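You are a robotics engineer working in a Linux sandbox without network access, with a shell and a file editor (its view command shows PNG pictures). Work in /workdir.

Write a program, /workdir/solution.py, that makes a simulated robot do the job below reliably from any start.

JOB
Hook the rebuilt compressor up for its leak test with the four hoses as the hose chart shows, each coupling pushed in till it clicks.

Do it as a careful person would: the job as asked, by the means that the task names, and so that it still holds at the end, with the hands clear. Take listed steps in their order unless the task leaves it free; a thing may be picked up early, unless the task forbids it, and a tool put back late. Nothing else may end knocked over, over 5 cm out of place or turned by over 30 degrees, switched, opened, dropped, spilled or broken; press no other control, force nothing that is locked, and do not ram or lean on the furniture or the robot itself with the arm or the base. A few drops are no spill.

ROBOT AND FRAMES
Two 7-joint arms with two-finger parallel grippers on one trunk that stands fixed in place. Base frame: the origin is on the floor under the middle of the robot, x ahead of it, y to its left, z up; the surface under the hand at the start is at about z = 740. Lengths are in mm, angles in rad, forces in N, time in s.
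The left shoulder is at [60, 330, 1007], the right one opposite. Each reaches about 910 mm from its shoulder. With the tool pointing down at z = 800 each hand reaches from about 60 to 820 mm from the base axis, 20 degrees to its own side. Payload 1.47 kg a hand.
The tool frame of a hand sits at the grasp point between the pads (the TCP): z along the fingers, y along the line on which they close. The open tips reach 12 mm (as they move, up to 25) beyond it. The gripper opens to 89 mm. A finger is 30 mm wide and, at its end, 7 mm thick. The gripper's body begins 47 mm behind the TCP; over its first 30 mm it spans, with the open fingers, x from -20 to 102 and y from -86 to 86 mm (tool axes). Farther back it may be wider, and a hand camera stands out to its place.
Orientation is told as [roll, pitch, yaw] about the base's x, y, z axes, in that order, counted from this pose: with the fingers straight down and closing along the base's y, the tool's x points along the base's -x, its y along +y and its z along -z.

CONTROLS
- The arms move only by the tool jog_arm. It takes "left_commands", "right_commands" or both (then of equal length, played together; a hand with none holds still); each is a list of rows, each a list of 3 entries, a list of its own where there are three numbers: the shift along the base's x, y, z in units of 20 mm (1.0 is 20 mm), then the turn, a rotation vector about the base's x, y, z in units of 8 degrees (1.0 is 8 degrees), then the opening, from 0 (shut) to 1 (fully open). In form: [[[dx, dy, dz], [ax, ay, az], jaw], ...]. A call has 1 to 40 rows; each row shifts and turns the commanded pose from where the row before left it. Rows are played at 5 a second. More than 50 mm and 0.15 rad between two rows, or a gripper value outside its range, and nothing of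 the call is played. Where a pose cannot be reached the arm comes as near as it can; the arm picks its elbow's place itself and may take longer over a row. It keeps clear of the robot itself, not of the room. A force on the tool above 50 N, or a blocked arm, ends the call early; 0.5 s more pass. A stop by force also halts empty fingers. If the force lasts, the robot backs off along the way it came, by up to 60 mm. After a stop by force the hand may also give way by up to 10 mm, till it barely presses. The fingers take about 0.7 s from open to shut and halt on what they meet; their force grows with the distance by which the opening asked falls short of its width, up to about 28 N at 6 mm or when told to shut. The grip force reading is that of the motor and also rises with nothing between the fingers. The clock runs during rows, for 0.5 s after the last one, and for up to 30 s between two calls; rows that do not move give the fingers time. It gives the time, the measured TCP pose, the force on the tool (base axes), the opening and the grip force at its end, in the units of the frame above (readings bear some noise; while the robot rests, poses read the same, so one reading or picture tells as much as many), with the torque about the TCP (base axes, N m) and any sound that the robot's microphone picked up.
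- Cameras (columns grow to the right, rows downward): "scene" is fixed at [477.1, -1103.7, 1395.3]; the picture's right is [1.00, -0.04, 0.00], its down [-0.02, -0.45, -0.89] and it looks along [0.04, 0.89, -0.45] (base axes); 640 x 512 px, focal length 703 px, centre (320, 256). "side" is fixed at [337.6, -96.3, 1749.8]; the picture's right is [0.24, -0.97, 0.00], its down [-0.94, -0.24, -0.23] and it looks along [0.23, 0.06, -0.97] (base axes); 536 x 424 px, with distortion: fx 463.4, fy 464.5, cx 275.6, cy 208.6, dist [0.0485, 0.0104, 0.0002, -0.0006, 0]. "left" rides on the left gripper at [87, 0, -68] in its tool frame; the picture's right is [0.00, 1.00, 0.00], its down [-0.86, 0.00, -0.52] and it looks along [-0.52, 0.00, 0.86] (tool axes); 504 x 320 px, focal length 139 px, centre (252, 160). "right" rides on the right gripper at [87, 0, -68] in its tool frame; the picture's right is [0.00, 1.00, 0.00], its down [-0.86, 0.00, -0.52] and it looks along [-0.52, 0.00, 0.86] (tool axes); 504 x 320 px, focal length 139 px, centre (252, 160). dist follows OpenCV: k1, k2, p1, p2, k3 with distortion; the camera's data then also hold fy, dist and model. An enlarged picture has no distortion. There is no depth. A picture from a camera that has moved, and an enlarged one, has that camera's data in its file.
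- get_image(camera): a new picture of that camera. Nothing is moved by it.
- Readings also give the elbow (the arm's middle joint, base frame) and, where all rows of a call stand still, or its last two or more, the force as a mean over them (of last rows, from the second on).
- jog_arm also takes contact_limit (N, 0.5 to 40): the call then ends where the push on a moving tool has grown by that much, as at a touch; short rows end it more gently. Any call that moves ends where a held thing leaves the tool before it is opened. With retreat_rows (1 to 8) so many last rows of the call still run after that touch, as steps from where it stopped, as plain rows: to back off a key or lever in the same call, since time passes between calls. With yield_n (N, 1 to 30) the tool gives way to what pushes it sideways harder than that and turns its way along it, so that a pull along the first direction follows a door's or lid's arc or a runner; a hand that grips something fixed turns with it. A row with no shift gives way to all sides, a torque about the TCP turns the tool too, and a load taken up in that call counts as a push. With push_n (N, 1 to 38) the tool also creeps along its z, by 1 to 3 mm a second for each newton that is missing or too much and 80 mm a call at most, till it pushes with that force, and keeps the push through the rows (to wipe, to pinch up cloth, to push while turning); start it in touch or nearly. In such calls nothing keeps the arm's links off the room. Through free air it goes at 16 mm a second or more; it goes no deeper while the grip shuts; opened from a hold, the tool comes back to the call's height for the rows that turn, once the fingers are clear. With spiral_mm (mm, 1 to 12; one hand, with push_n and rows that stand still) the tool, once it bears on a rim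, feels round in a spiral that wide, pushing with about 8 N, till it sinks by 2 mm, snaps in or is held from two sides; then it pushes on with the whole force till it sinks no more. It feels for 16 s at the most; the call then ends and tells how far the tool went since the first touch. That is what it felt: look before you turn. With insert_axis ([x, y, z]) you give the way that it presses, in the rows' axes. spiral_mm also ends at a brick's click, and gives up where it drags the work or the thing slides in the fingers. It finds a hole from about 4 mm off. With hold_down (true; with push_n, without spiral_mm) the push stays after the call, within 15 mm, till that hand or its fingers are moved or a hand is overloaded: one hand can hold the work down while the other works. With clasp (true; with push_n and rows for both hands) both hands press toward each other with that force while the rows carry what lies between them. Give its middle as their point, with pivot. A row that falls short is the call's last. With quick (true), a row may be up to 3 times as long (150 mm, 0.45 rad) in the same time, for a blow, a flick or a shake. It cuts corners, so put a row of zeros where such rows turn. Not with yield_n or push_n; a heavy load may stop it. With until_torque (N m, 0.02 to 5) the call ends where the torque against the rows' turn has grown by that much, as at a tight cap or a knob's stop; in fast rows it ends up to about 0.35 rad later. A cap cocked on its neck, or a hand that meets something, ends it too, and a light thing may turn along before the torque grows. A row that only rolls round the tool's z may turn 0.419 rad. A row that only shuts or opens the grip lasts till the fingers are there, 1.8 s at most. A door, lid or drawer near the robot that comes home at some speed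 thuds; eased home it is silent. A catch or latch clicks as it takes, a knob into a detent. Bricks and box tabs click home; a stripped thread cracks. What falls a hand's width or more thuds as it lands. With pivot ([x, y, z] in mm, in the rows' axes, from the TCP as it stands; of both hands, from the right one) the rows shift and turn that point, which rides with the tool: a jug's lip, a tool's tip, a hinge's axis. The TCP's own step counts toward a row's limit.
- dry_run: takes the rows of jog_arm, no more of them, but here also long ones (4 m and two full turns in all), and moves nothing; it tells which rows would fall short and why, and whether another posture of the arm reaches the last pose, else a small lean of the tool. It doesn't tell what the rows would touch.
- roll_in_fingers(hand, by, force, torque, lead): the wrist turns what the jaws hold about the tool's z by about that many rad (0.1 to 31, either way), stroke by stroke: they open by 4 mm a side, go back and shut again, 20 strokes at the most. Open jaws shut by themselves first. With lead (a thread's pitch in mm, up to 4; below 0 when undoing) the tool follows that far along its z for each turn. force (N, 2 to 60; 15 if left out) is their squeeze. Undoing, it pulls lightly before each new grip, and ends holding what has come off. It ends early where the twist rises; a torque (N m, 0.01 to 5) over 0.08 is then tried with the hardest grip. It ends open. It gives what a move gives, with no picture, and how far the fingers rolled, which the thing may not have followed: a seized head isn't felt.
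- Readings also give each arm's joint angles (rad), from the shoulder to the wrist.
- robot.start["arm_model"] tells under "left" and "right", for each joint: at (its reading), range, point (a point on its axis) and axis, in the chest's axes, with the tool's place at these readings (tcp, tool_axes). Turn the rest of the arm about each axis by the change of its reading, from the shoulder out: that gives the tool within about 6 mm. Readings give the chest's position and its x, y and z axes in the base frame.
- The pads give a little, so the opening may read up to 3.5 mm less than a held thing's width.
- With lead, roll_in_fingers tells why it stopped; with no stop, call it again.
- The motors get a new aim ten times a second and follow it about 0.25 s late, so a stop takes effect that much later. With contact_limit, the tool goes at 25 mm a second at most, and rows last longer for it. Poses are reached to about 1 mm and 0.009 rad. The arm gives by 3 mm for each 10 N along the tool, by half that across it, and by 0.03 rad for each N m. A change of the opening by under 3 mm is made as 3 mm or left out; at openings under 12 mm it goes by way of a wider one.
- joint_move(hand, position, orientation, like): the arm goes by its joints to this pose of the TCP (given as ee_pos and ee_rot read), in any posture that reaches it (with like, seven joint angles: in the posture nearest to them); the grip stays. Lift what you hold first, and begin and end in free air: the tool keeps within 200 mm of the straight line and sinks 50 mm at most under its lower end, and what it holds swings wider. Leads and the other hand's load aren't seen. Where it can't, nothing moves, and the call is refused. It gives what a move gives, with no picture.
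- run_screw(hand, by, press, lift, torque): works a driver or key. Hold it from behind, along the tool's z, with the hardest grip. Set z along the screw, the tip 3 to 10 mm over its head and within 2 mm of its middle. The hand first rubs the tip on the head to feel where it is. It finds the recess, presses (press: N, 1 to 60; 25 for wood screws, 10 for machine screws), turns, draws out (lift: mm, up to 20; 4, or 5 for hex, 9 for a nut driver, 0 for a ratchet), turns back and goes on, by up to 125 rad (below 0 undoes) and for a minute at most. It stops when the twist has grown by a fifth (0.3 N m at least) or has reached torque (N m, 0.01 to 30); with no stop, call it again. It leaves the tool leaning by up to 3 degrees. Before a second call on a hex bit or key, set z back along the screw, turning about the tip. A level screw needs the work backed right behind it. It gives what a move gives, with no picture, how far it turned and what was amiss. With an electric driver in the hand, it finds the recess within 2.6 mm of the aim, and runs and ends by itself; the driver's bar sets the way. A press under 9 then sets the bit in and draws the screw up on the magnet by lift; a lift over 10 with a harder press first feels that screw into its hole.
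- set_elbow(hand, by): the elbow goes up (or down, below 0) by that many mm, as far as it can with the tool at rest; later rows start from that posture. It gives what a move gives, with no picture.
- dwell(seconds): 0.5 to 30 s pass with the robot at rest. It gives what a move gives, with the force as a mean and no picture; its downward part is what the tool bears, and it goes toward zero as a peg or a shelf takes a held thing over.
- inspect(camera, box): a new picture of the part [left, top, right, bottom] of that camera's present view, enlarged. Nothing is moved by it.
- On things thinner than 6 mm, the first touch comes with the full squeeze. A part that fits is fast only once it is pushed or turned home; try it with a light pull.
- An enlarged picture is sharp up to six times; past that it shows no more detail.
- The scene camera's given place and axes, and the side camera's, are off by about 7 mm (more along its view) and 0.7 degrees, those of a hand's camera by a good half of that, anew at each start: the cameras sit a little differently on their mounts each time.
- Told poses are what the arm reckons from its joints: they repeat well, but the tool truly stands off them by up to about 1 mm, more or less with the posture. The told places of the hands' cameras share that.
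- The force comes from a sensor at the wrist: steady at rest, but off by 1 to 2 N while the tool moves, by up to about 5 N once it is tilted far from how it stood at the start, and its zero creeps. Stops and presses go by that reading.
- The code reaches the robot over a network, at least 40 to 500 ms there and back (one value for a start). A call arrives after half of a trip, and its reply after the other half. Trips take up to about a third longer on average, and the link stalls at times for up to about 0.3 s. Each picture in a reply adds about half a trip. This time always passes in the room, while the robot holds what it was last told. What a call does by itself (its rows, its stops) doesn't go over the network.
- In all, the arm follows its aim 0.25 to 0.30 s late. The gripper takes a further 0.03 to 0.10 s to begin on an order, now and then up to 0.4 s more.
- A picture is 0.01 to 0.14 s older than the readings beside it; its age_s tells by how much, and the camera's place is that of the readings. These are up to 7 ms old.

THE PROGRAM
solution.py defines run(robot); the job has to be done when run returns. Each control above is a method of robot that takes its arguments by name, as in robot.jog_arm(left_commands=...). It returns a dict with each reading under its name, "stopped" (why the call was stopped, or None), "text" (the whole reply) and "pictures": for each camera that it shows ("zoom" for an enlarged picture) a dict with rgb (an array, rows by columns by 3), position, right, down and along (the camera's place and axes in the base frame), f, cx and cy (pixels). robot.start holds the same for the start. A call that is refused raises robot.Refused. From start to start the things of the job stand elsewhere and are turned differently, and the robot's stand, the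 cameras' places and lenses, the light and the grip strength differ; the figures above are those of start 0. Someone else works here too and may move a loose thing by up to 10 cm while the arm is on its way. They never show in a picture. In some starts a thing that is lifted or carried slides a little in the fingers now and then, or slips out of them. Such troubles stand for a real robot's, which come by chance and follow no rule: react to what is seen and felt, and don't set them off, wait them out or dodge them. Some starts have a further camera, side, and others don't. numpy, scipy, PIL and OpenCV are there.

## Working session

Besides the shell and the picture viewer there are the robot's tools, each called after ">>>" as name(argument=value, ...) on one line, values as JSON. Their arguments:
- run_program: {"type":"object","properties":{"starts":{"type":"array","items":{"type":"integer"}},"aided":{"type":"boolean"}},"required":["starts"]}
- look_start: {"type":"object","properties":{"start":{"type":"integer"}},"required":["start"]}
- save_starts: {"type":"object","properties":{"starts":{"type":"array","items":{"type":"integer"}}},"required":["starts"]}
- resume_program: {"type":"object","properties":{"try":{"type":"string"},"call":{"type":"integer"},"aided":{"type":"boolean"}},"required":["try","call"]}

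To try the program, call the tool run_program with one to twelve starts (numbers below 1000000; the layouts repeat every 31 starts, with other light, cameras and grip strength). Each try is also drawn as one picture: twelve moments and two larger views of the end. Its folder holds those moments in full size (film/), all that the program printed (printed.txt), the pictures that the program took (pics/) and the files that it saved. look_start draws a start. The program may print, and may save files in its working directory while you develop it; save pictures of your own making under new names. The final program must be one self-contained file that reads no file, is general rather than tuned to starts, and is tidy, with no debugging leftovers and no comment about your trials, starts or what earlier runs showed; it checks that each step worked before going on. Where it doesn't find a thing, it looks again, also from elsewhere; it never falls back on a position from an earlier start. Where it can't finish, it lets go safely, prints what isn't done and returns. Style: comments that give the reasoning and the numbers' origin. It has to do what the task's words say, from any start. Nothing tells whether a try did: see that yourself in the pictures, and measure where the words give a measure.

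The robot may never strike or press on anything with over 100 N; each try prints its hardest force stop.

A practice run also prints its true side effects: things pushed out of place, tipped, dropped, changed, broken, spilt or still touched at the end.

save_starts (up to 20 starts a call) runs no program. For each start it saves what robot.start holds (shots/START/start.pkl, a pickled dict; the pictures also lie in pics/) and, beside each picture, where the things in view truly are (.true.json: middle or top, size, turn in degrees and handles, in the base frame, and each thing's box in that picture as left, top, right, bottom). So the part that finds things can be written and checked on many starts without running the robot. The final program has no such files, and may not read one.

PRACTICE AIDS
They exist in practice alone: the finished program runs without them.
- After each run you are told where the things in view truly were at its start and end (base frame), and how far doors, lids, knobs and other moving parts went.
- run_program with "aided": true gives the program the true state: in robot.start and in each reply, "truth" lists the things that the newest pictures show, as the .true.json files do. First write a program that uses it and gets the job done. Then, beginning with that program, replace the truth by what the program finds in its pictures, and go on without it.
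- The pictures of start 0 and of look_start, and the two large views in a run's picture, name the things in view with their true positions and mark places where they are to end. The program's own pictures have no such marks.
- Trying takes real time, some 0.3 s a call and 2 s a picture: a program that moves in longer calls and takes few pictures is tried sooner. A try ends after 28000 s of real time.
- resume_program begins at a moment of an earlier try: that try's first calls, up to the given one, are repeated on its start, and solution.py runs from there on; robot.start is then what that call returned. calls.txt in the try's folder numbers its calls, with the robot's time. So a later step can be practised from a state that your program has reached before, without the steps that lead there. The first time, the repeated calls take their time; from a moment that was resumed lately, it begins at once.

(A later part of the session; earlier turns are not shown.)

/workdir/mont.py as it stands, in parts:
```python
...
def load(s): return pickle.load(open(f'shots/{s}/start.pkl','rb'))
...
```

View /workdir/view/scene_0.png

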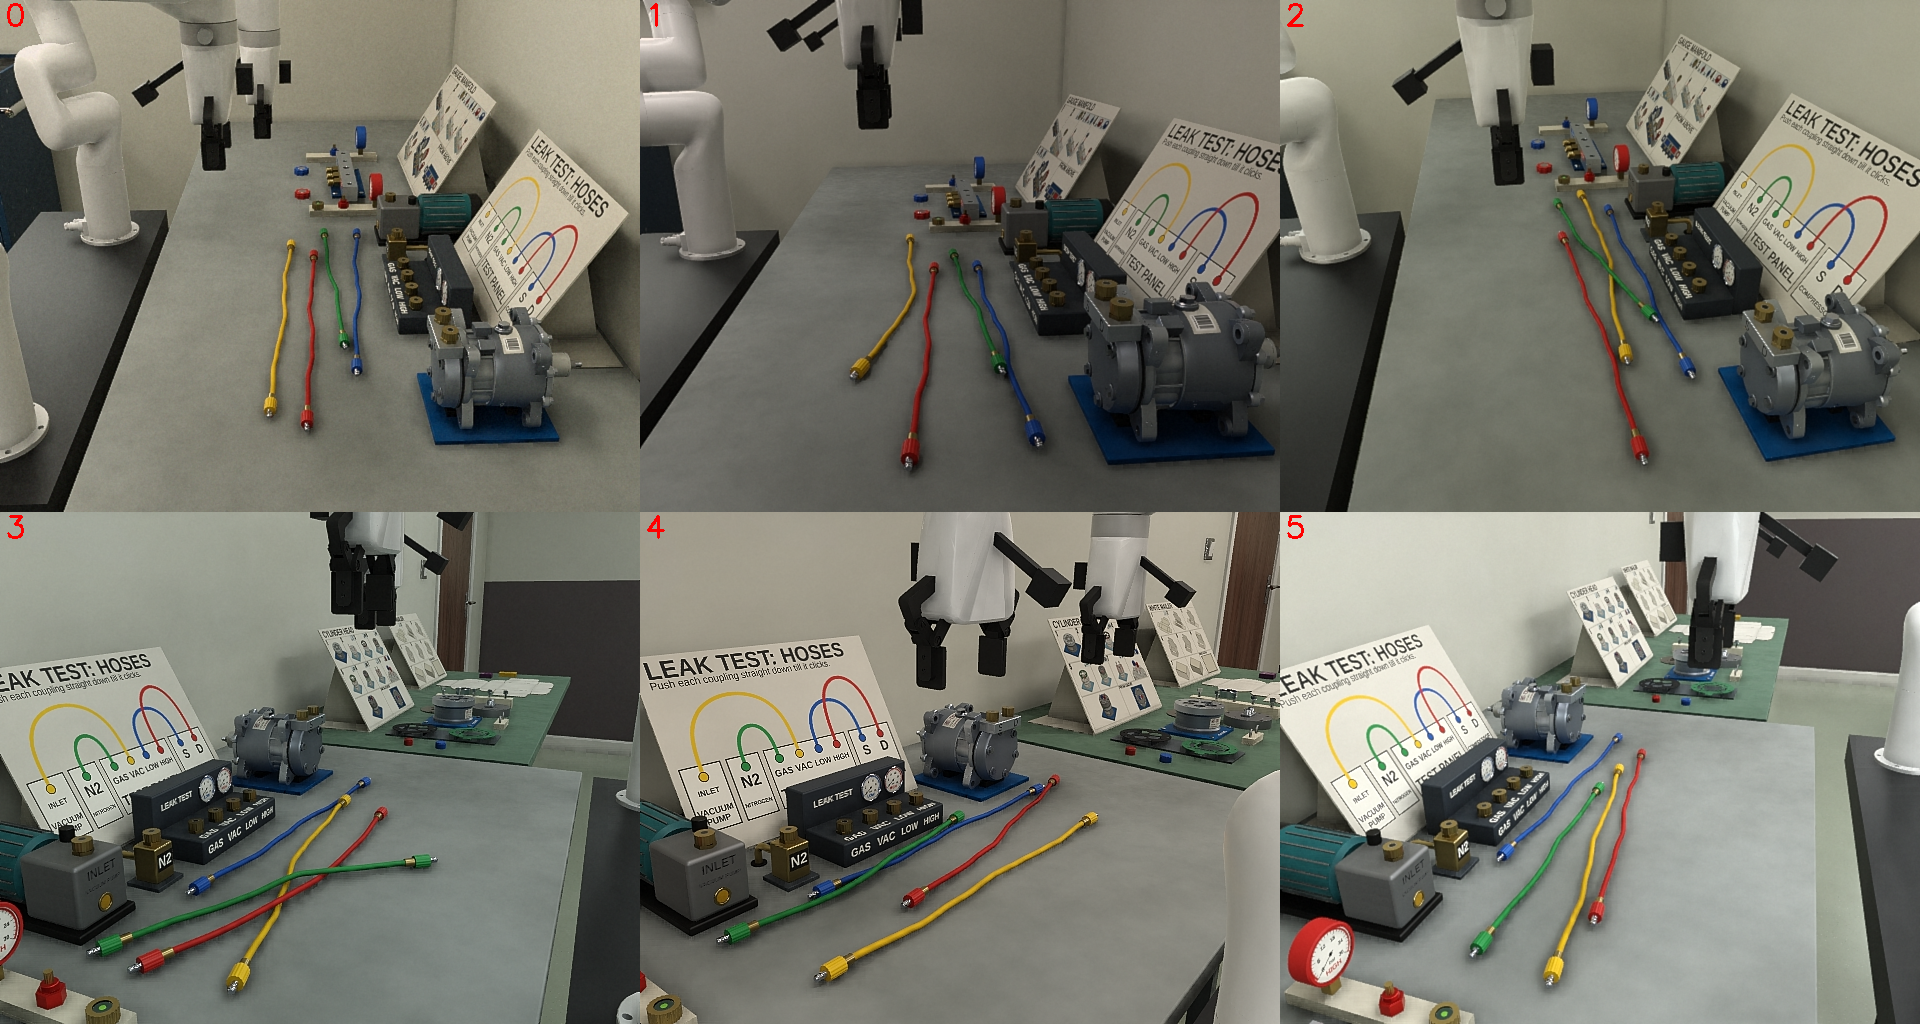

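View /workdir/view/scene_6.png

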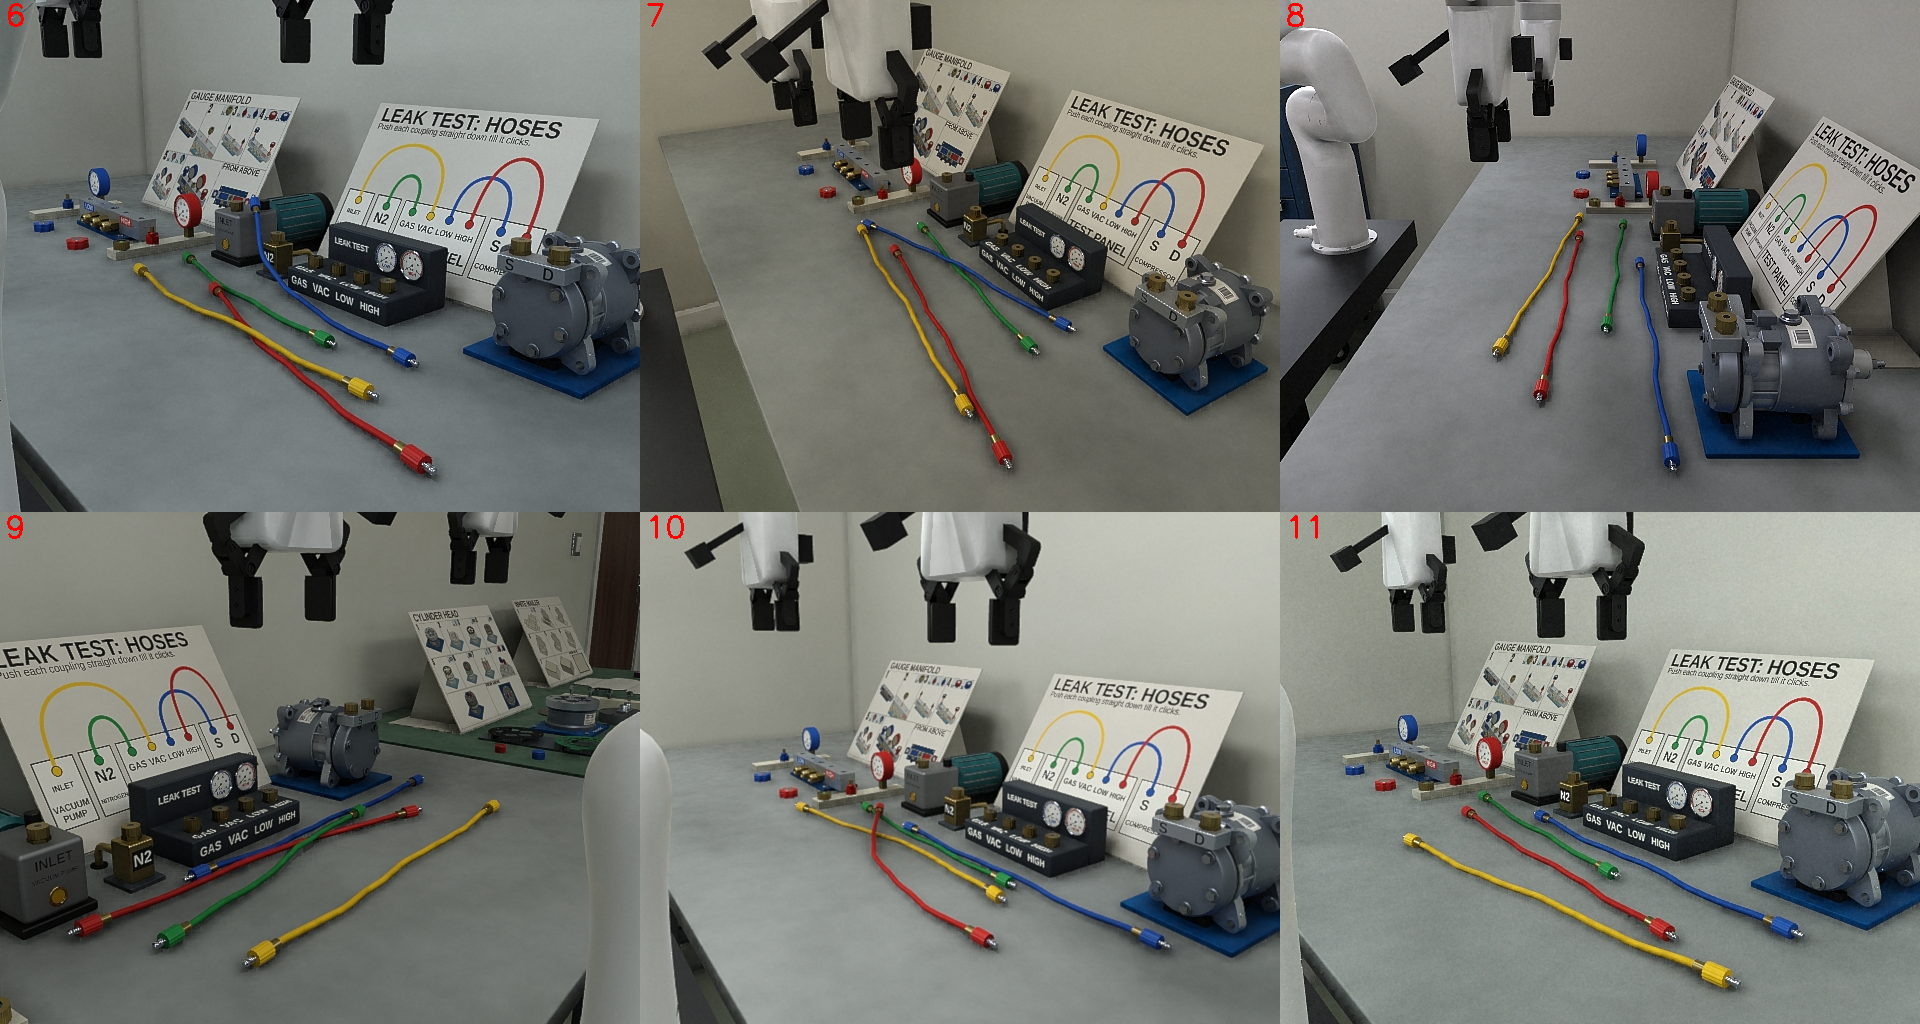

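View /workdir/view/scene_12.png

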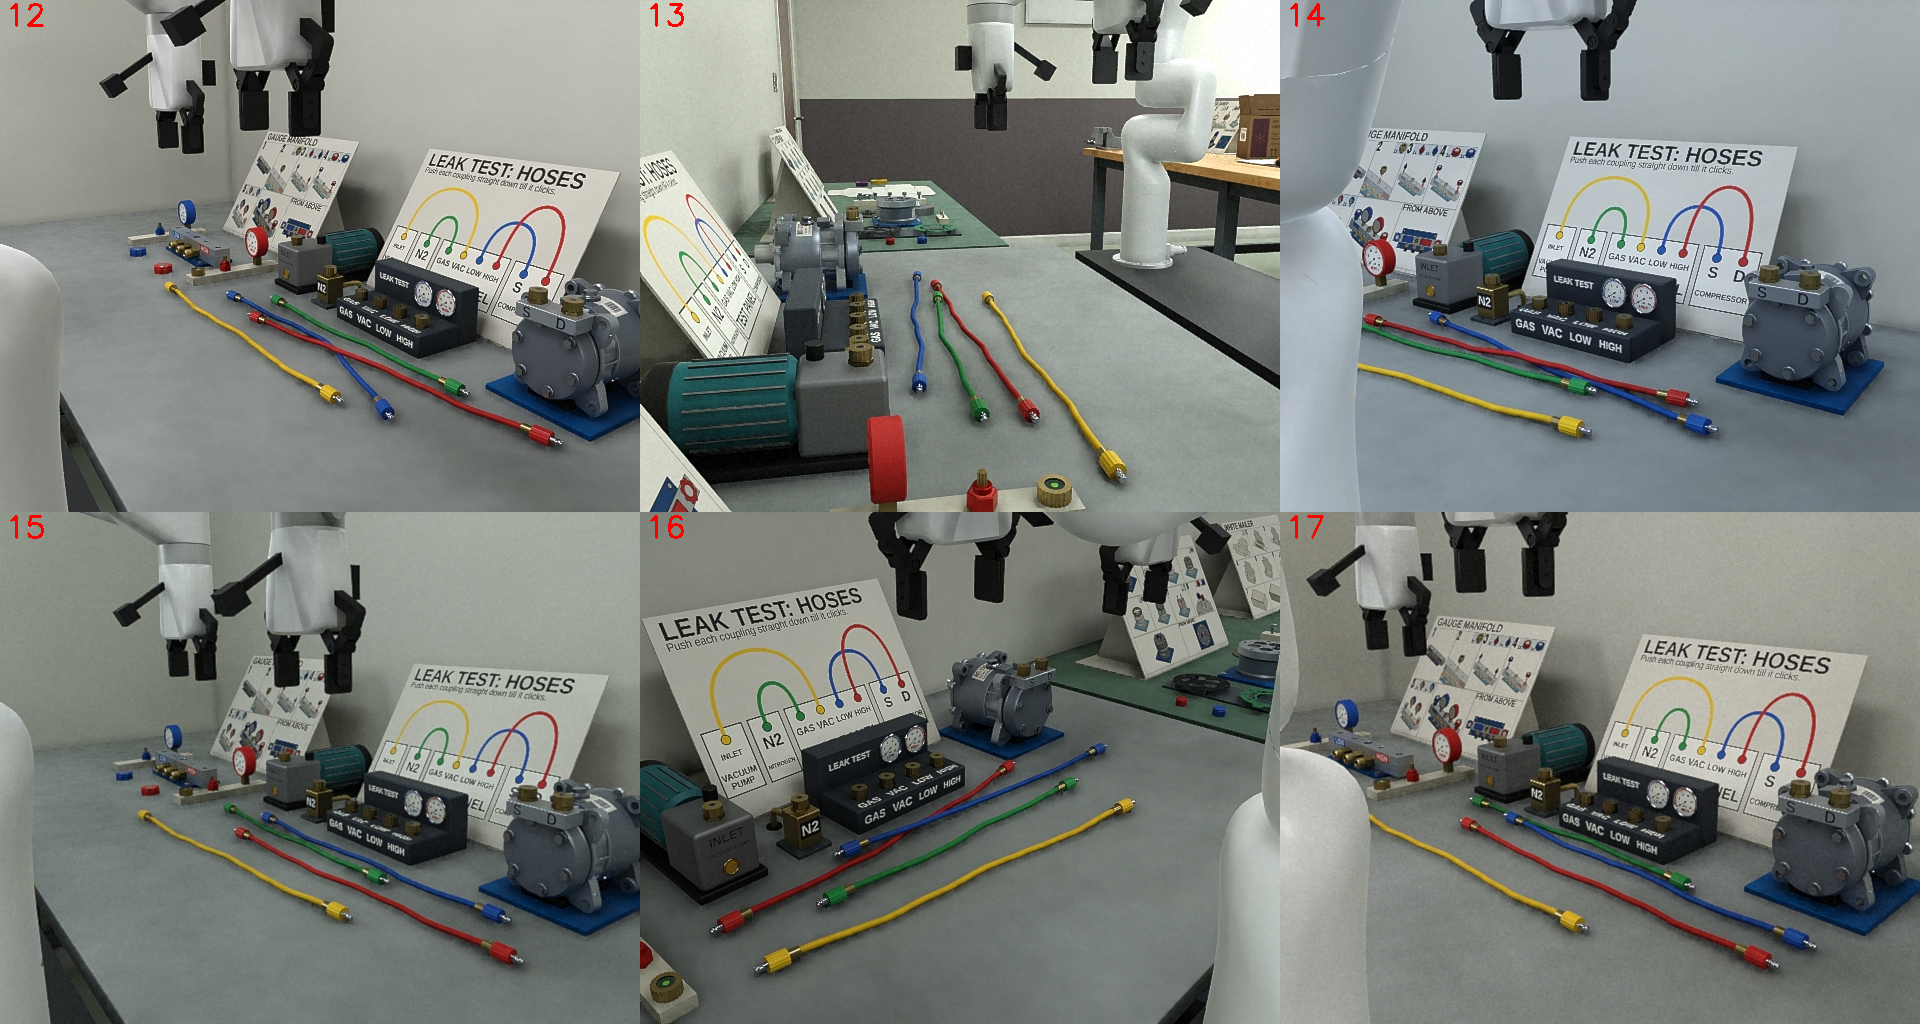

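View /workdir/view/scene_18.png

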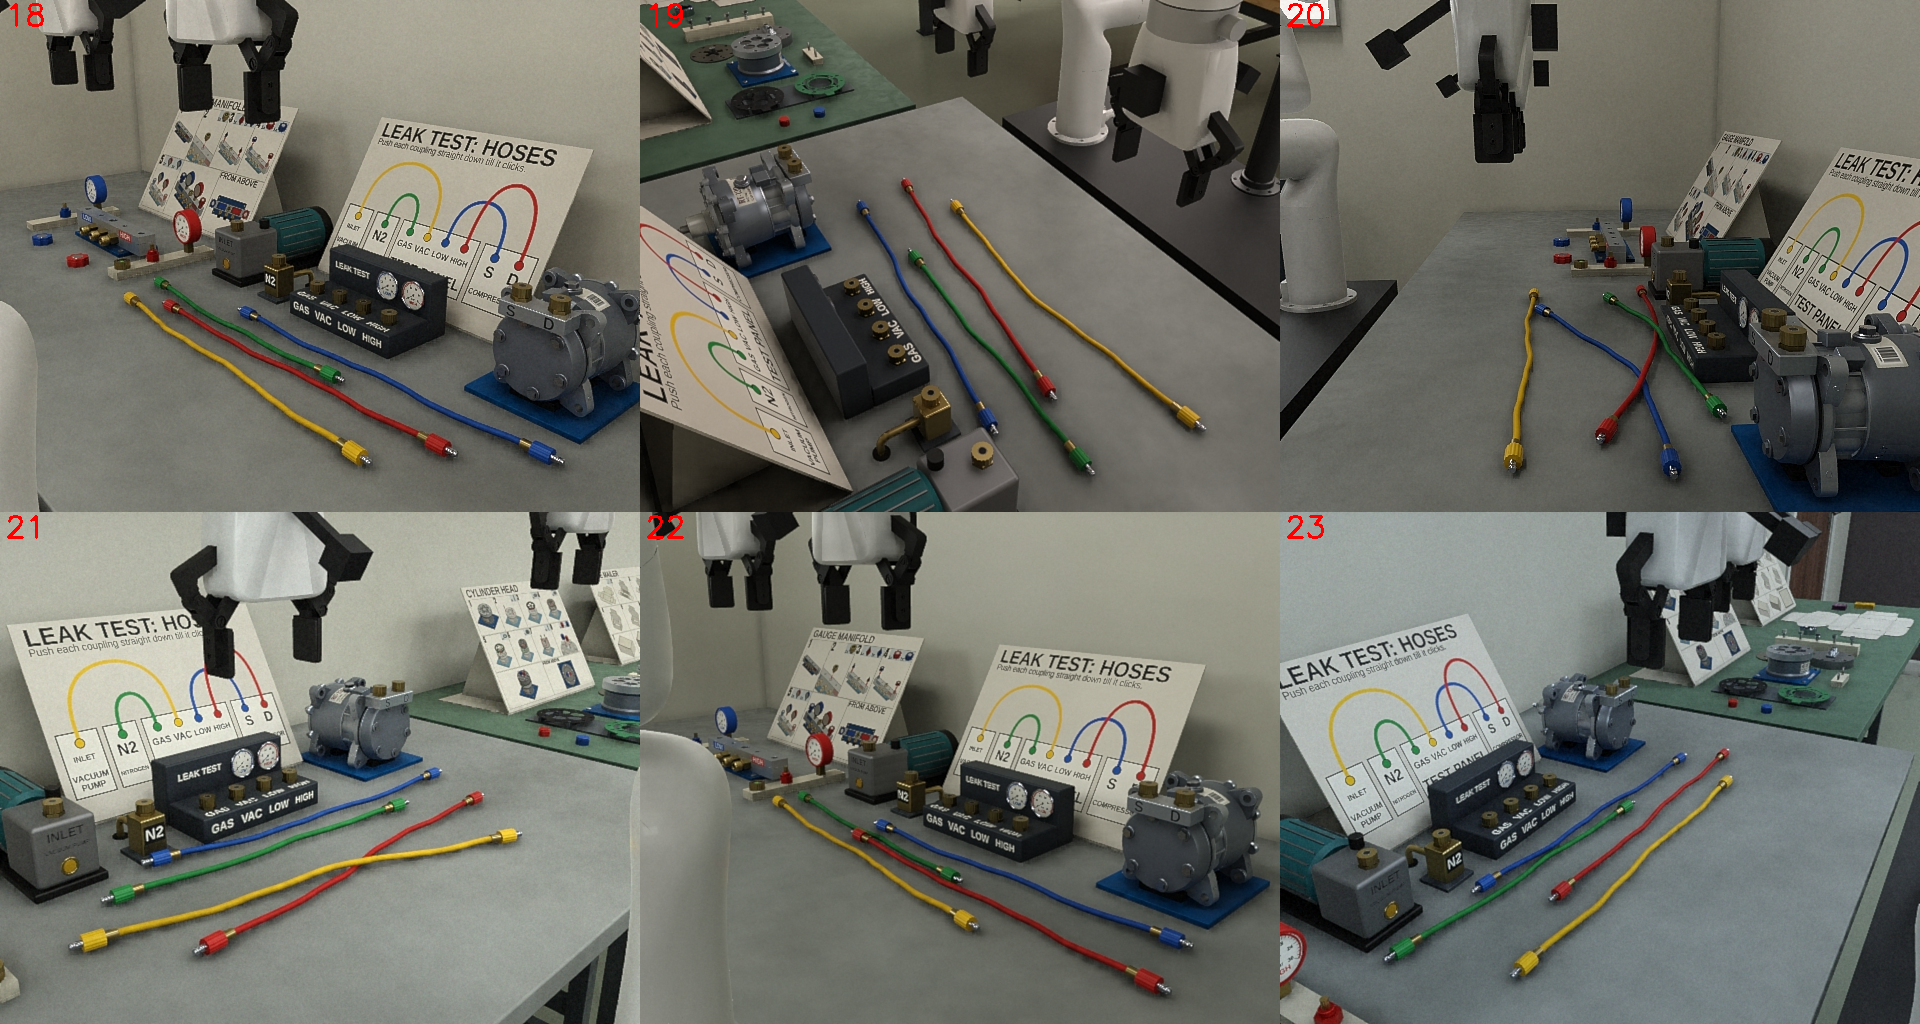

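View /workdir/view/scene_24.png

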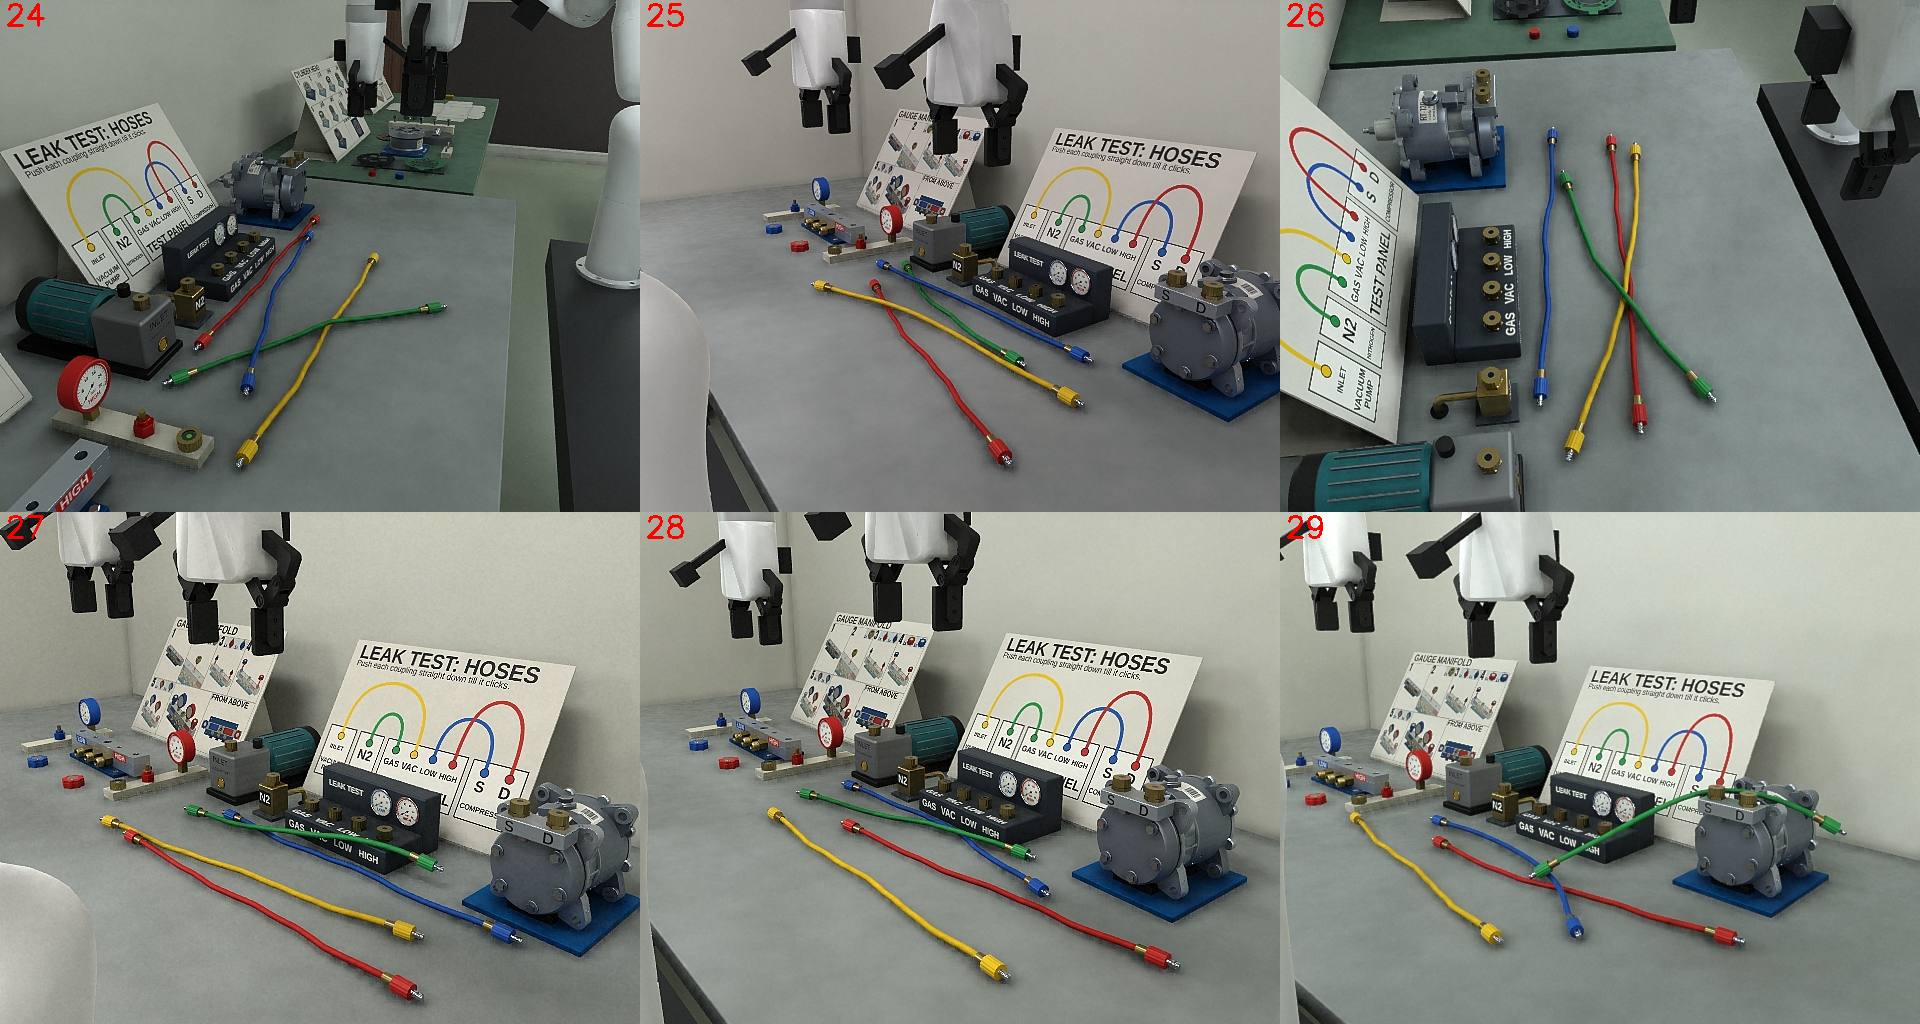

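```bash
cd /workdir; cat > tr.py <<'EOF'
import json,glob
def truth(s):
    T={}
    for f in glob.glob(f'shots/{s}/pics/*.true.json'):
        for t in json.load(open(f))['things']:
            T[(t['name'],tuple(t['centre']))]=t
    return list(T.values())
if __name__=='__main__':
    names=set()
    for s in range(31):
        T=truth(s)
        names|={t['name'] for t in T}
        o=[]
        for c in ['yellow','green','blue','red']:
            cs=sorted([t for t in T if t['name']==c+' coupling'],key=lambda t:-t['centre'][1])
            o.append(c[0].upper()+' '+' '.join('(%d,%d,%d t%d)'%(*t['centre'],t['tilt']) for t in cs))
        sg=[t for t in T if t['name']=='sight glass']
        print(s,' '.join(o), (sg[0]['centre'],sg[0]['yaw']) if sg else '')
    print(names)
EOF
python3 tr.py
```

```text
0 Y (461,240,748 t90) (431,-295,748 t90) G (534,297,748 t90) (549,-128,748 t90) B (605,292,748 t90) (564,-202,748 t90) R (508,189,748 t90) (484,-325,748 t90) ([525.0, 425.0, 758.0], -90.0)
1 Y (462,343,748 t90) (400,-183,748 t90) G (546,237,748 t90) (575,-187,748 t90) B (585,165,748 t90) (593,-330,748 t90) R (506,163,748 t90) (464,-350,748 t90) ([525.0, 425.0, 758.0], -90.0)
2 Y (556,462,748 t90) (534,-71,748 t90) G (499,430,748 t90) (592,16,749 t88) B (602,382,748 t90) (613,-113,748 t90) R (490,278,748 t90) (513,-236,748 t90) 
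3 Y (458,416,748 t90) (561,-107,748 t90) G (612,424,748 t90) (368,86,748 t88) B (605,270,748 t90) (567,-223,748 t90) R (553,430,748 t89) (481,-72,748 t90) 
4 Y (474,324,748 t90) (466,-211,748 t90) G (605,348,748 t90) (632,-74,749 t87) B (609,221,748 t90) (607,-274,748 t90) R (510,164,748 t90) (609,-341,748 t90) ([525.0, 475.0, 758.0], -90.0)
5 Y (507,420,748 t90) (595,-108,748 t90) G (604,407,748 t90) (606,-18,748 t90) B (667,223,748 t90) (648,-272,748 t90) R (495,313,748 t90) (573,-196,748 t90) 
6 Y (503,311,748 t90) (484,-223,748 t89) G (600,324,748 t90) (542,-96,748 t90) B (694,258,841 t117) (578,-197,748 t90) R (544,151,748 t90) (428,-350,748 t90) 
7 Y (537,409,748 t90) (464,-121,748 t90) G (651,358,748 t90) (611,-65,748 t90) B (559,427,748 t90) (688,-51,748 t91) R (560,296,748 t90) (463,-210,748 t90) ([575.0, 525.0, 758.0], -90.0)
8 Y (541,460,748 t90) (445,-67,748 t90) G (639,418,748 t90) (599,-5,748 t90) B (663,216,748 t90) (666,-279,748 t90) R (544,349,748 t90) (513,-165,748 t90) ([575.0, 525.0, 758.0], -90.0)
9 Y (435,210,748 t90) (444,-325,748 t90) G (528,241,748 t90) (594,-179,748 t89) B (616,120,748 t90) (607,-375,748 t90) R (611,278,748 t91) (532,-227,748 t90) ([525.0, 425.0, 758.0], -90.0)
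10 Y (475,416,748 t90) (535,-111,748 t90) G (579,342,748 t91) (574,-83,748 t90) B (586,188,748 t90) (607,-307,748 t90) R (579,293,758 t92) (449,-190,748 t90) 
11 Y (394,187,748 t90) (454,-344,748 t90) G (597,337,748 t90) (540,-85,748 t90) B (609,168,748 t90) (581,-326,748 t90) R (526,265,748 t90) (478,-248,748 t90) ([525.0, 425.0, 758.0], -90.0)
12 Y (457,451,748 t90) (468,-84,748 t90) G (591,267,748 t90) (613,-158,748 t90) B (536,334,748 t90) (501,-152,748 t90) R (519,211,748 t90) (610,-296,748 t90) ([525.0, 475.0, 758.0], -90.0)
13 Y (453,426,748 t90) (451,-109,748 t90) G (550,297,748 t90) (536,-127,748 t90) B (607,215,748 t90) (556,-277,748 t90) R (498,308,748 t90) (528,-206,748 t90) 
14 Y (420,327,748 t90) (452,-207,748 t90) G (522,271,748 t90) (536,-154,748 t90) B (610,175,749 t94) (532,-314,749 t94) R (549,250,748 t91) (575,-265,748 t90) ([525.0, 375.0, 758.0], -90.0)
15 Y (416,362,748 t90) (463,-171,748 t90) G (563,307,748 t90) (569,-118,748 t90) B (589,207,748 t90) (607,-288,748 t90) R (511,159,748 t90) (542,-355,748 t90) ([525.0, 425.0, 758.0], -90.0)
16 Y (499,424,748 t90) (427,-106,748 t90) G (547,317,748 t90) (527,-108,748 t90) B (614,240,749 t87) (569,-252,748 t91) R (589,425,748 t90) (632,-88,748 t90) ([525.0, 525.0, 758.0], -90.0)
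17 Y (454,398,748 t90) (445,-137,748 t90) G (613,265,748 t90) (609,-159,748 t90) B (603,162,748 t90) (586,-332,748 t90) R (540,191,748 t90) (526,-324,748 t90) ([525.0, 425.0, 758.0], -90.0)
18 Y (477,299,748 t90) (454,-236,748 t90) G (549,331,748 t90) (548,-94,748 t90) B (584,131,748 t90) (601,-364,748 t90) R (510,231,748 t90) (530,-284,748 t90) 
19 Y (395,321,748 t90) (421,-211,748 t90) G (547,300,748 t90) (548,-125,748 t90) B (612,197,748 t90) (567,-296,748 t90) R (519,192,748 t90) (467,-320,748 t90) ([525.0, 425.0, 758.0], -90.0)
20 Y (435,318,748 t90) (430,-217,748 t90) G (567,283,748 t91) (650,-131,748 t92) B (453,227,748 t90) (579,-239,748 t90) R (627,323,748 t90) (523,-174,748 t90) ([525.0, 475.0, 758.0], -90.0)
21 Y (579,423,748 t90) (423,-87,748 t90) G (641,355,748 t90) (594,-67,748 t90) B (688,275,748 t90) (641,-217,748 t90) R (492,340,748 t90) (529,-173,748 t90) ([575.0, 525.0, 758.0], -90.0)
22 Y (528,352,748 t90) (461,-179,748 t90) G (575,346,748 t90) (533,-77,748 t90) B (586,131,748 t90) (596,-364,748 t90) R (534,123,748 t90) (504,-391,748 t90) 
23 Y (475,256,748 t90) (449,-279,748 t90) G (612,308,748 t90) (556,-113,748 t90) B (614,161,748 t90) (561,-331,748 t90) R (518,125,748 t90) (497,-390,748 t90) 
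24 Y (512,308,748 t90) (497,-227,748 t90) G (657,216,748 t90) (359,-80,748 t90) B (564,196,749 t85) (653,-289,748 t90) R (670,130,748 t90) (673,-385,748 t90) 
25 Y (436,330,748 t90) (535,-191,748 t91) G (616,337,748 t90) (543,-79,748 t90) B (582,370,748 t89) (625,-122,748 t91) R (515,277,748 t90) (401,-225,748 t90) ([525.0, 475.0, 758.0], -90.0)
26 Y (586,232,748 t89) (435,-278,748 t90) G (422,178,749 t87) (558,-220,748 t90) B (621,157,748 t90) (572,-336,748 t90) R (505,207,748 t90) (472,-307,748 t90) 
27 Y (451,358,748 t90) (547,-168,748 t90) G (576,306,748 t90) (666,-107,772 t80) B (609,246,748 t90) (626,-249,748 t90) R (448,281,748 t90) (465,-234,748 t90) ([525.0, 475.0, 758.0], -90.0)
28 Y (439,215,748 t90) (425,-320,748 t90) G (525,271,748 t90) (644,-137,749 t85) B (608,263,748 t90) (587,-227,748 t90) R (508,96,748 t90) (571,-415,748 t90) ([525.0, 425.0, 758.0], -90.0)
29 Y (485,311,748 t90) (379,-213,748 t90) G (535,-135,761 t58) (766,-446,842 t62) B (580,191,748 t92) (458,-273,748 t89) R (517,93,748 t90) (562,-418,748 t90) 
30 Y (521,361,748 t90) (408,-162,748 t90) G (593,245,748 t90) (598,-180,748 t90) B (527,275,748 t90) (584,-217,748 t90) R (428,119,749 t86) (541,-382,748 t90) ([525.0, 425.0, 758.0], -90.0)
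{'red coupling', 'yellow hose', 'red hose', 'green hose', 'high-side valve', 'green coupling', 'high-side handwheel', 'blue hose', 'blue coupling', 'yellow coupling', 'high-side gauge', 'sight glass'}
```

```bash
cd /workdir; cat > base.py <<'EOF'
import numpy as np, pickle, time
from scipy.spatial.transform import Rotation as Rot
R0=np.diag([-1.,1,-1])
def rv(v): return Rot.from_rotvec(v).as_matrix()
def logm(R): return Rot.from_matrix(R).as_rotvec()
def unit(v): v=np.asarray(v,float); return v/np.linalg.norm(v)
def frame(z,x):
    z=unit(z); x=unit(np.asarray(x,float)-z*np.dot(x,z)); return np.column_stack([x,np.cross(z,x),z])
class Bot:
    def __init__(s,robot):
        s.r=robot; s.last=robot.start; s.jaw={'left':1.,'right':1.}; s.log=[]
    def pose(s,h):
        return np.array(s.last[h+'_ee_pos'],float), Rot.from_euler('xyz',s.last[h+'_ee_rot']).as_matrix()@R0
    def call(s,name,**k):
        t=time.time()
        r=getattr(s.r,name)(**k)
        if 'left_ee_pos' in r: s.last=r
        s.log.append((name,k,r))
        return r
    def rows(s,h,p,R,jaw=None,step=30,ang=0.12,n=None):
        p0,Rc=s.pose(h)
        if jaw is not None: s.jaw[h]=jaw
        d=np.asarray(p)-p0; w=logm(R@Rc.T)
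        n=n or int(max(1,np.ceil(np.linalg.norm(d)/step),np.ceil(np.linalg.norm(w)/ang)))
        return [[list(d/n/20),list(w/n/np.radians(8)),s.jaw[h]] for _ in range(n)]
    def move(s,h,p,R,jaw=None,step=30,ang=0.12,**k):
        rows=s.rows(h,p,R,jaw,step,ang)
        for i in range(0,len(rows),40):
            r=s.call('jog_arm',**{h+'_commands':rows[i:i+40]},**k)
        q,Rq=s.pose(h)
        print('move',h,np.round(p,1),'err',np.round(q-p,1),np.round(logm(Rq@R.T),3),'stopped',r['stopped'],'F',r[h+'_ft_force'],'t',r['clock'],list(r.get('pictures',{})))
        return r
    def save(s,name='log.pkl'):
        pickle.dump([('start',{},s.r.start)]+s.log,open(name,'wb'))
EOF
cat base.py > solution.py; cat >> solution.py <<'EOF'
def run(robot):
    b=Bot(robot)
    r=b.call('inspect',camera='scene',box=[380,220,487,305]); print(r['text']); print({k:(v.shape if k=='rgb' else v) for k,v in r['pictures']['zoom'].items()})
    r=b.call('inspect',camera='scene',box=[240,370,347,455])
    r=b.call('get_image',camera='left'); print(r['text'], r.keys())
    # camera straight down over the sockets
    Rd=rv([0,np.radians(31),0])@R0
    for h,y in (('left',200),('right',-200)):
        r=b.move(h,[560,y,960],rv([0,np.radians(15),0])@R0); print(r['text'])
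        r=b.call('inspect',camera=h,box=[168,107,336,213]); print(r['text']); print({k:(v.shape if k=='rgb' else v) for k,v in r['pictures']['zoom'].items()})
        r=b.call('inspect',camera=h,box=[0,0,504,320]); print({k:(v.shape if k=='rgb' else v) for k,v in r['pictures']['zoom'].items()})
        r=b.call('inspect',camera=h,box=[100,60,400,160]); print({k:(v.shape if k=='rgb' else v) for k,v in r['pictures']['zoom'].items()})
    r=b.call('dry_run',left_commands=[[[20,0,0],[0,0,0],1]]); print(r)
    r=b.call('dry_run',left_commands=[[[1,0,0],[0,0,0],1]]); print(r)
    b.save()
EOF
```

```text
(no output)
```

>>> run_program(starts=[0], aided=true)

```text
start 0: the program ran to its end; ended at 7 s after 13 calls; force stops 0; side effects: none; picture: runs/004_start0/film.png
truly, at the start (base frame, mm): green hose middle [541.0, 84.0, 745.0]; green coupling middle [549.0, -128.0, 748.0], turned 16.0 degrees; green coupling middle [534.0, 297.0, 748.0], turned -164.0 degrees; yellow hose middle [446.0, -28.0, 745.0]; yellow coupling middle [431.0, -295.0, 748.0], turned 13.0 degrees; yellow coupling middle [461.0, 240.0, 748.0], turned -162.0 degrees; blue hose middle [584.0, 45.0, 745.0]; blue coupling middle [605.0, 292.0, 748.0], turned -167.0 degrees; blue coupling middle [564.0, -202.0, 748.0], turned 9.0 degrees; red hose middle [496.0, -68.0, 745.0]; red coupling middle [508.0, 189.0, 748.0], turned -165.0 degrees; red coupling middle [484.0, -325.0, 748.0], turned 12.0 degrees; sight glass middle [525.0, 425.0, 758.0], turned -90.0 degrees; high-side valve middle [585.0, 425.0, 766.0], turned -90.0 degrees; high-side gauge middle [660.0, 425.0, 792.0], turned -90.0 degrees; high-side handwheel middle [490.0, 535.0, 748.0], turned 90.0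 degrees
truly, at the end (base frame, mm): green hose middle [541.0, 84.0, 745.0]; green coupling middle [549.0, -128.0, 748.0], turned 16.0 degrees; green coupling middle [534.0, 297.0, 748.0], turned -164.0 degrees; yellow hose middle [446.0, -28.0, 745.0]; yellow coupling middle [431.0, -295.0, 748.0], turned 13.0 degrees; yellow coupling middle [461.0, 240.0, 748.0], turned -162.0 degrees; blue hose middle [584.0, 45.0, 745.0]; blue coupling middle [605.0, 292.0, 748.0], turned -167.0 degrees; blue coupling middle [564.0, -202.0, 748.0], turned 9.0 degrees; red hose middle [496.0, -68.0, 745.0]; red coupling middle [508.0, 189.0, 748.0], turned -165.0 degrees; red coupling middle [484.0, -325.0, 748.0], turned 12.0 degrees; high-side gauge middle [660.0, 425.0, 792.0], turned -90.0 degrees; high-side valve middle [585.0, 425.0, 766.0], turned -90.0 degrees; sight glass middle [525.0, 425.0, 758.0], turned -90.0 degrees; hose chart middle [890.0, -2.0, 873.0], turned -91.0 degrees
y row is in reach': '', 'truth': [{'name': 'green hose', 'centre': [541.0, 84.0, 745.0], 'corners': [[534.0, 274.0, 748.0], [548.0, -106.0, 748.0], [548.0, -106.0, 748.0], [534.0, 274.0, 748.0]], 'top_z': 748.0}, {'name': 'green coupling', 'centre': [549.0, -128.0, 748.0], 'size': [16.0, 16.0, 49.0], 'yaw': 16.0, 'tilt': 90, 'foot_top_z': [740.0, 756.0]}, {'name': 'green coupling', 'centre': [534.0, 297.0, 748.0], 'size': [16.0, 16.0, 49.0], 'yaw': -164.0, 'tilt': 90, 'foot_top_z': [740.0, 756.0]}, {'name': 'yellow hose', 'centre': [446.0, -28.0, 745.0], 'corners': [[432.0, -272.0, 748.0], [432.0, -272.0, 748.0], [460.0, 217.0, 748.0], [460.0, 217.0, 748.0]], 'top_z': 748.0}, {'name': 'yellow coupling', 'centre': [431.0, -295.0, 748.0], 'size': [16.0, 16.0, 49.0], 'yaw': 13.0, 'tilt': 90,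 'foot_top_z': [740.0, 756.0]}, {'name': 'yellow coupling', 'centre': [461.0, 240.0, 748.0], 'size': [16.0, 16.0, 49.0], 'yaw': -162.0, 'tilt': 90, 'foot_top_z': [740.0, 756.0]}, {'name': 'blue hose', 'centre': [584.0, 45.0, 745.0], 'corners': [[566.0, -179.0, 748.0], [566.0, -179.0, 748.0], [603.0, 269.0, 748.0], [603.0, 269.0, 748.0]], 'top_z': 748.0}, {'name': 'blue coupling', 'centre': [605.0, 292.0, 748.0], 'size': [16.0, 16.0, 49.0], 'yaw': -167.0, 'tilt': 90, 'foot_top_z': [740.0, 756.0]}, {'name': 'blue coupling', 'centre': [564.0, -202.0, 748.0], 'size': [16.0, 16.0, 49.0], 'yaw': 9.0, 'tilt': 90, 'foot_top_z': [740.0, 756.0]}, {'name': 'red hose', 'centre': [496.0, -68.0, 745.0], 'corners': [[485.0, -303.0, 748.0], [485.0, -303.0, 748.0], [507.0, 167.0, 748.0], [507.0, 167.0, 748.0]], 'top_z': 748.0}, {'name': 'red coupling', 'centre': [508.0, 189.0, 748.0], 'size': [16.0, 16.0, 49.0], 'yaw': -165.0, 'tilt': 90, 'foot_top_z': [740.0, 756.0]}, {'name': 'red coupling', 'centre': [484.0, -325.0, 748.0], 'size': [16.0, 16.0, 49.0], 'yaw': 12.0, 'tilt': 90, 'foot_top_z': [740.0, 756.0]}, {'name': 'high-side gauge', 'centre': [660.0, 425.0, 792.0], 'size': [63.0, 26.0, 92.0], 'yaw': -90.0, 'tilt': 0, 'foot_top_z': [746.0, 837.0]}, {'name': 'high-side valve', 'centre': [585.0, 425.0, 766.0], 'size': [22.0, 25.0, 42.0], 'yaw': -90.0, 'tilt': 0, 'foot_top_z': [745.0, 787.0]}, {'name': 'sight glass', 'centre': [525.0, 425.0, 758.0], 'size': [28.0, 28.0, 22.0], 'yaw': -90.0, 'tilt': 0, 'foot_top_z': [747.0, 769.0]}, {'name': 'hose chart', 'centre': [890.0, -2.0, 873.0], 'size': [420.0, 193.0, 265.0], 'yaw': -91.0, 'tilt': 0, 'foot_top_z': [740.0, 1005.0]}], 'pictures': {}}
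```

```bash
cd /workdir/runs/004_start0; ls . pics; cat calls.txt | cut -c1-200; cut -c1-330 printed.txt | grep -v -E "^(left_|right_|chest)" | head -70
```

```text
.:
calls.txt
film
film.png
log.pkl
pics
printed.txt
solution.py

pics:
000_left.json
000_left.png
000_right.json
000_right.png
000_scene.json
000_scene.png
000_side.json
000_side.png
001_zoom.json
001_zoom.png
002_zoom.json
002_zoom.png
003_left.json
003_left.png
005_zoom.json
005_zoom.png
006_zoom.json
006_zoom.png
007_zoom.json
007_zoom.png
010_zoom.json
010_zoom.png
011_zoom.json
011_zoom.png
012_zoom.json
012_zoom.png
1 0.1 s inspect
2 0.5 s inspect
3 0.8 s get_image
4 2.8 s jog_arm
5 3.0 s inspect
6 3.3 s inspect
7 3.6 s inspect
8 6.0 s jog_arm
9 6.2 s inspect
10 6.5 s inspect
11 6.8 s inspect
12 7.1 s dry_run
13 7.3 s dry_run
5.98 times; it has an f, cx and cy of its own
{'position': array([  477.1, -1103.7,  1395.3]), 'right': array([ 0.9992, -0.0411,  0.    ]), 'down': array([-0.0185, -0.4494, -0.8931]), 'along': array([ 0.0367,  0.8924, -0.4498]), 'f': 4207.0, 'cx': -358.9, 'cy': 217.1, 'age_s': 0.041, 'rgb': (512, 640, 3)}
taken dict_keys(['stopped', 'text', 'taken', 'truth', 'pictures'])
move left [560 200 960] err [0.7 0.1 0.8] [ 0.002 -0.002 -0.003] stopped None F [-0.4, 0.4, 0.2] t 2.8 []
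clock: 2.8
left joints allow a turn about the tool's z of: [0.0, -6.283]
3.00 times; it has an f, cx and cy of its own
{'position': array([ 493.5,  199.3, 1047.3]), 'right': array([0.0036, 1.    , 0.0022]), 'down': array([ 0.9604, -0.0041,  0.2787]), 'along': array([ 0.2787,  0.0011, -0.9604]), 'f': 416.5, 'cx': 252.0, 'cy': 160.0, 'age_s': 0.048, 'rgb': (320, 504, 3)}
{'position': array([ 493.3,  199.4, 1046.8]), 'right': array([0.0035, 1.    , 0.0023]), 'down': array([ 0.9602, -0.0041,  0.2794]), 'along': array([ 0.2794,  0.0012, -0.9602]), 'f': 138.8, 'cx': 252.0, 'cy': 160.0, 'age_s': 0.039, 'rgb': (320, 504, 3)}
{'position': array([ 493.3,  199.4, 1046.8]), 'right': array([0.0033, 1.    , 0.0023]), 'down': array([ 0.9601, -0.0039,  0.2796]), 'along': array([ 0.2796,  0.0013, -0.9601]), 'f': 233.2, 'cx': 255.4, 'cy': 244.0, 'age_s': 0.027, 'rgb': (320, 504, 3)}
move right [ 560 -200  960] err [ 1.1 -0.3  0.4] [0.004 0.    0.002] stopped None F [-0.1, 0.3, 0.4] t 6.0 []
clock: 6.0
right joints allow a turn about the tool's z of: [6.283, 0.0]
3.00 times; it has an f, cx and cy of its own
{'position': array([ 494.1, -201. , 1048. ]), 'right': array([0.0012, 1.    , 0.0035]), 'down': array([ 0.9606, -0.0022,  0.2778]), 'along': array([ 0.2778,  0.003 , -0.9606]), 'f': 416.5, 'cx': 252.0, 'cy': 160.0, 'age_s': 0.039, 'rgb': (320, 504, 3)}
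{'position': array([ 493.8, -200.8, 1048. ]), 'right': array([0.0011, 1.    , 0.0033]), 'down': array([ 0.9604, -0.002 ,  0.2783]), 'along': array([ 0.2784,  0.0029, -0.9604]), 'f': 138.8, 'cx': 252.0, 'cy': 160.0, 'age_s': 0.041, 'rgb': (320, 504, 3)}
{'position': array([ 493.6, -200.7, 1048.1]), 'right': array([0.001 , 1.    , 0.0032]), 'down': array([ 0.9604, -0.0019,  0.2785]), 'along': array([ 0.2785,  0.0028, -0.9604]), 'f': 233.2, 'cx': 255.4, 'cy': 244.0, 'age_s': 0.032, 'rgb': (320, 504, 3)}
{'stopped': None, 'text': 'left hand would fall short: row 1 (row 1: the arm is stretched; short by 288.0 mm and 0.0 rad; no clear posture reaches the last pose from here)', 'left hand would fall short': 'row 1 (row 1: the arm is stretched; short by 288.0 mm and 0.0 rad; no clear posture reaches the last pose from here)', 'truth
{'stopped': None, 'text': 'every row is in reach', 'every row is in reach': '', 'truth': [{'name': 'green hose', 'centre': [541.0, 84.0, 745.0], 'corners': [[534.0, 274.0, 748.0], [548.0, -106.0, 748.0], [548.0, -106.0, 748.0], [534.0, 274.0, 748.0]], 'top_z': 748.0}, {'name': 'green coupling', 'centre': [549.0, -128.0, 748.0], 
```

```bash
cd /workdir; cat > tile.py <<'EOF'
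import sys,cv2,numpy as np
def tile(ims,cols=2,out='view/t.png',labels=None):
    H=max(i.shape[0] for i in ims); W=max(i.shape[1] for i in ims)
    rows=(len(ims)+cols-1)//cols
    M=np.zeros((H*rows,W*cols,3),np.uint8)
    for k,i in enumerate(ims):
        i=i.copy()
        if labels: cv2.putText(i,str(labels[k]),(4,16),0,0.5,(255,0,255),1,cv2.LINE_AA)
        M[(k//cols)*H:(k//cols)*H+i.shape[0],(k%cols)*W:(k%cols)*W+i.shape[1]]=i
    cv2.imwrite(out,M)
if __name__=='__main__':
    cols=int(sys.argv[1]); fs=sys.argv[2:]
    tile([cv2.imread(f) for f in fs],cols,labels=[f.split('/')[-1] for f in fs])
EOF
P=runs/004_start0/pics; python3 tile.py 2 $P/001_zoom.png $P/002_zoom.png $P/005_zoom.png $P/006_zoom.png $P/010_zoom.png $P/011_zoom.png
```

```text
(no output)
```

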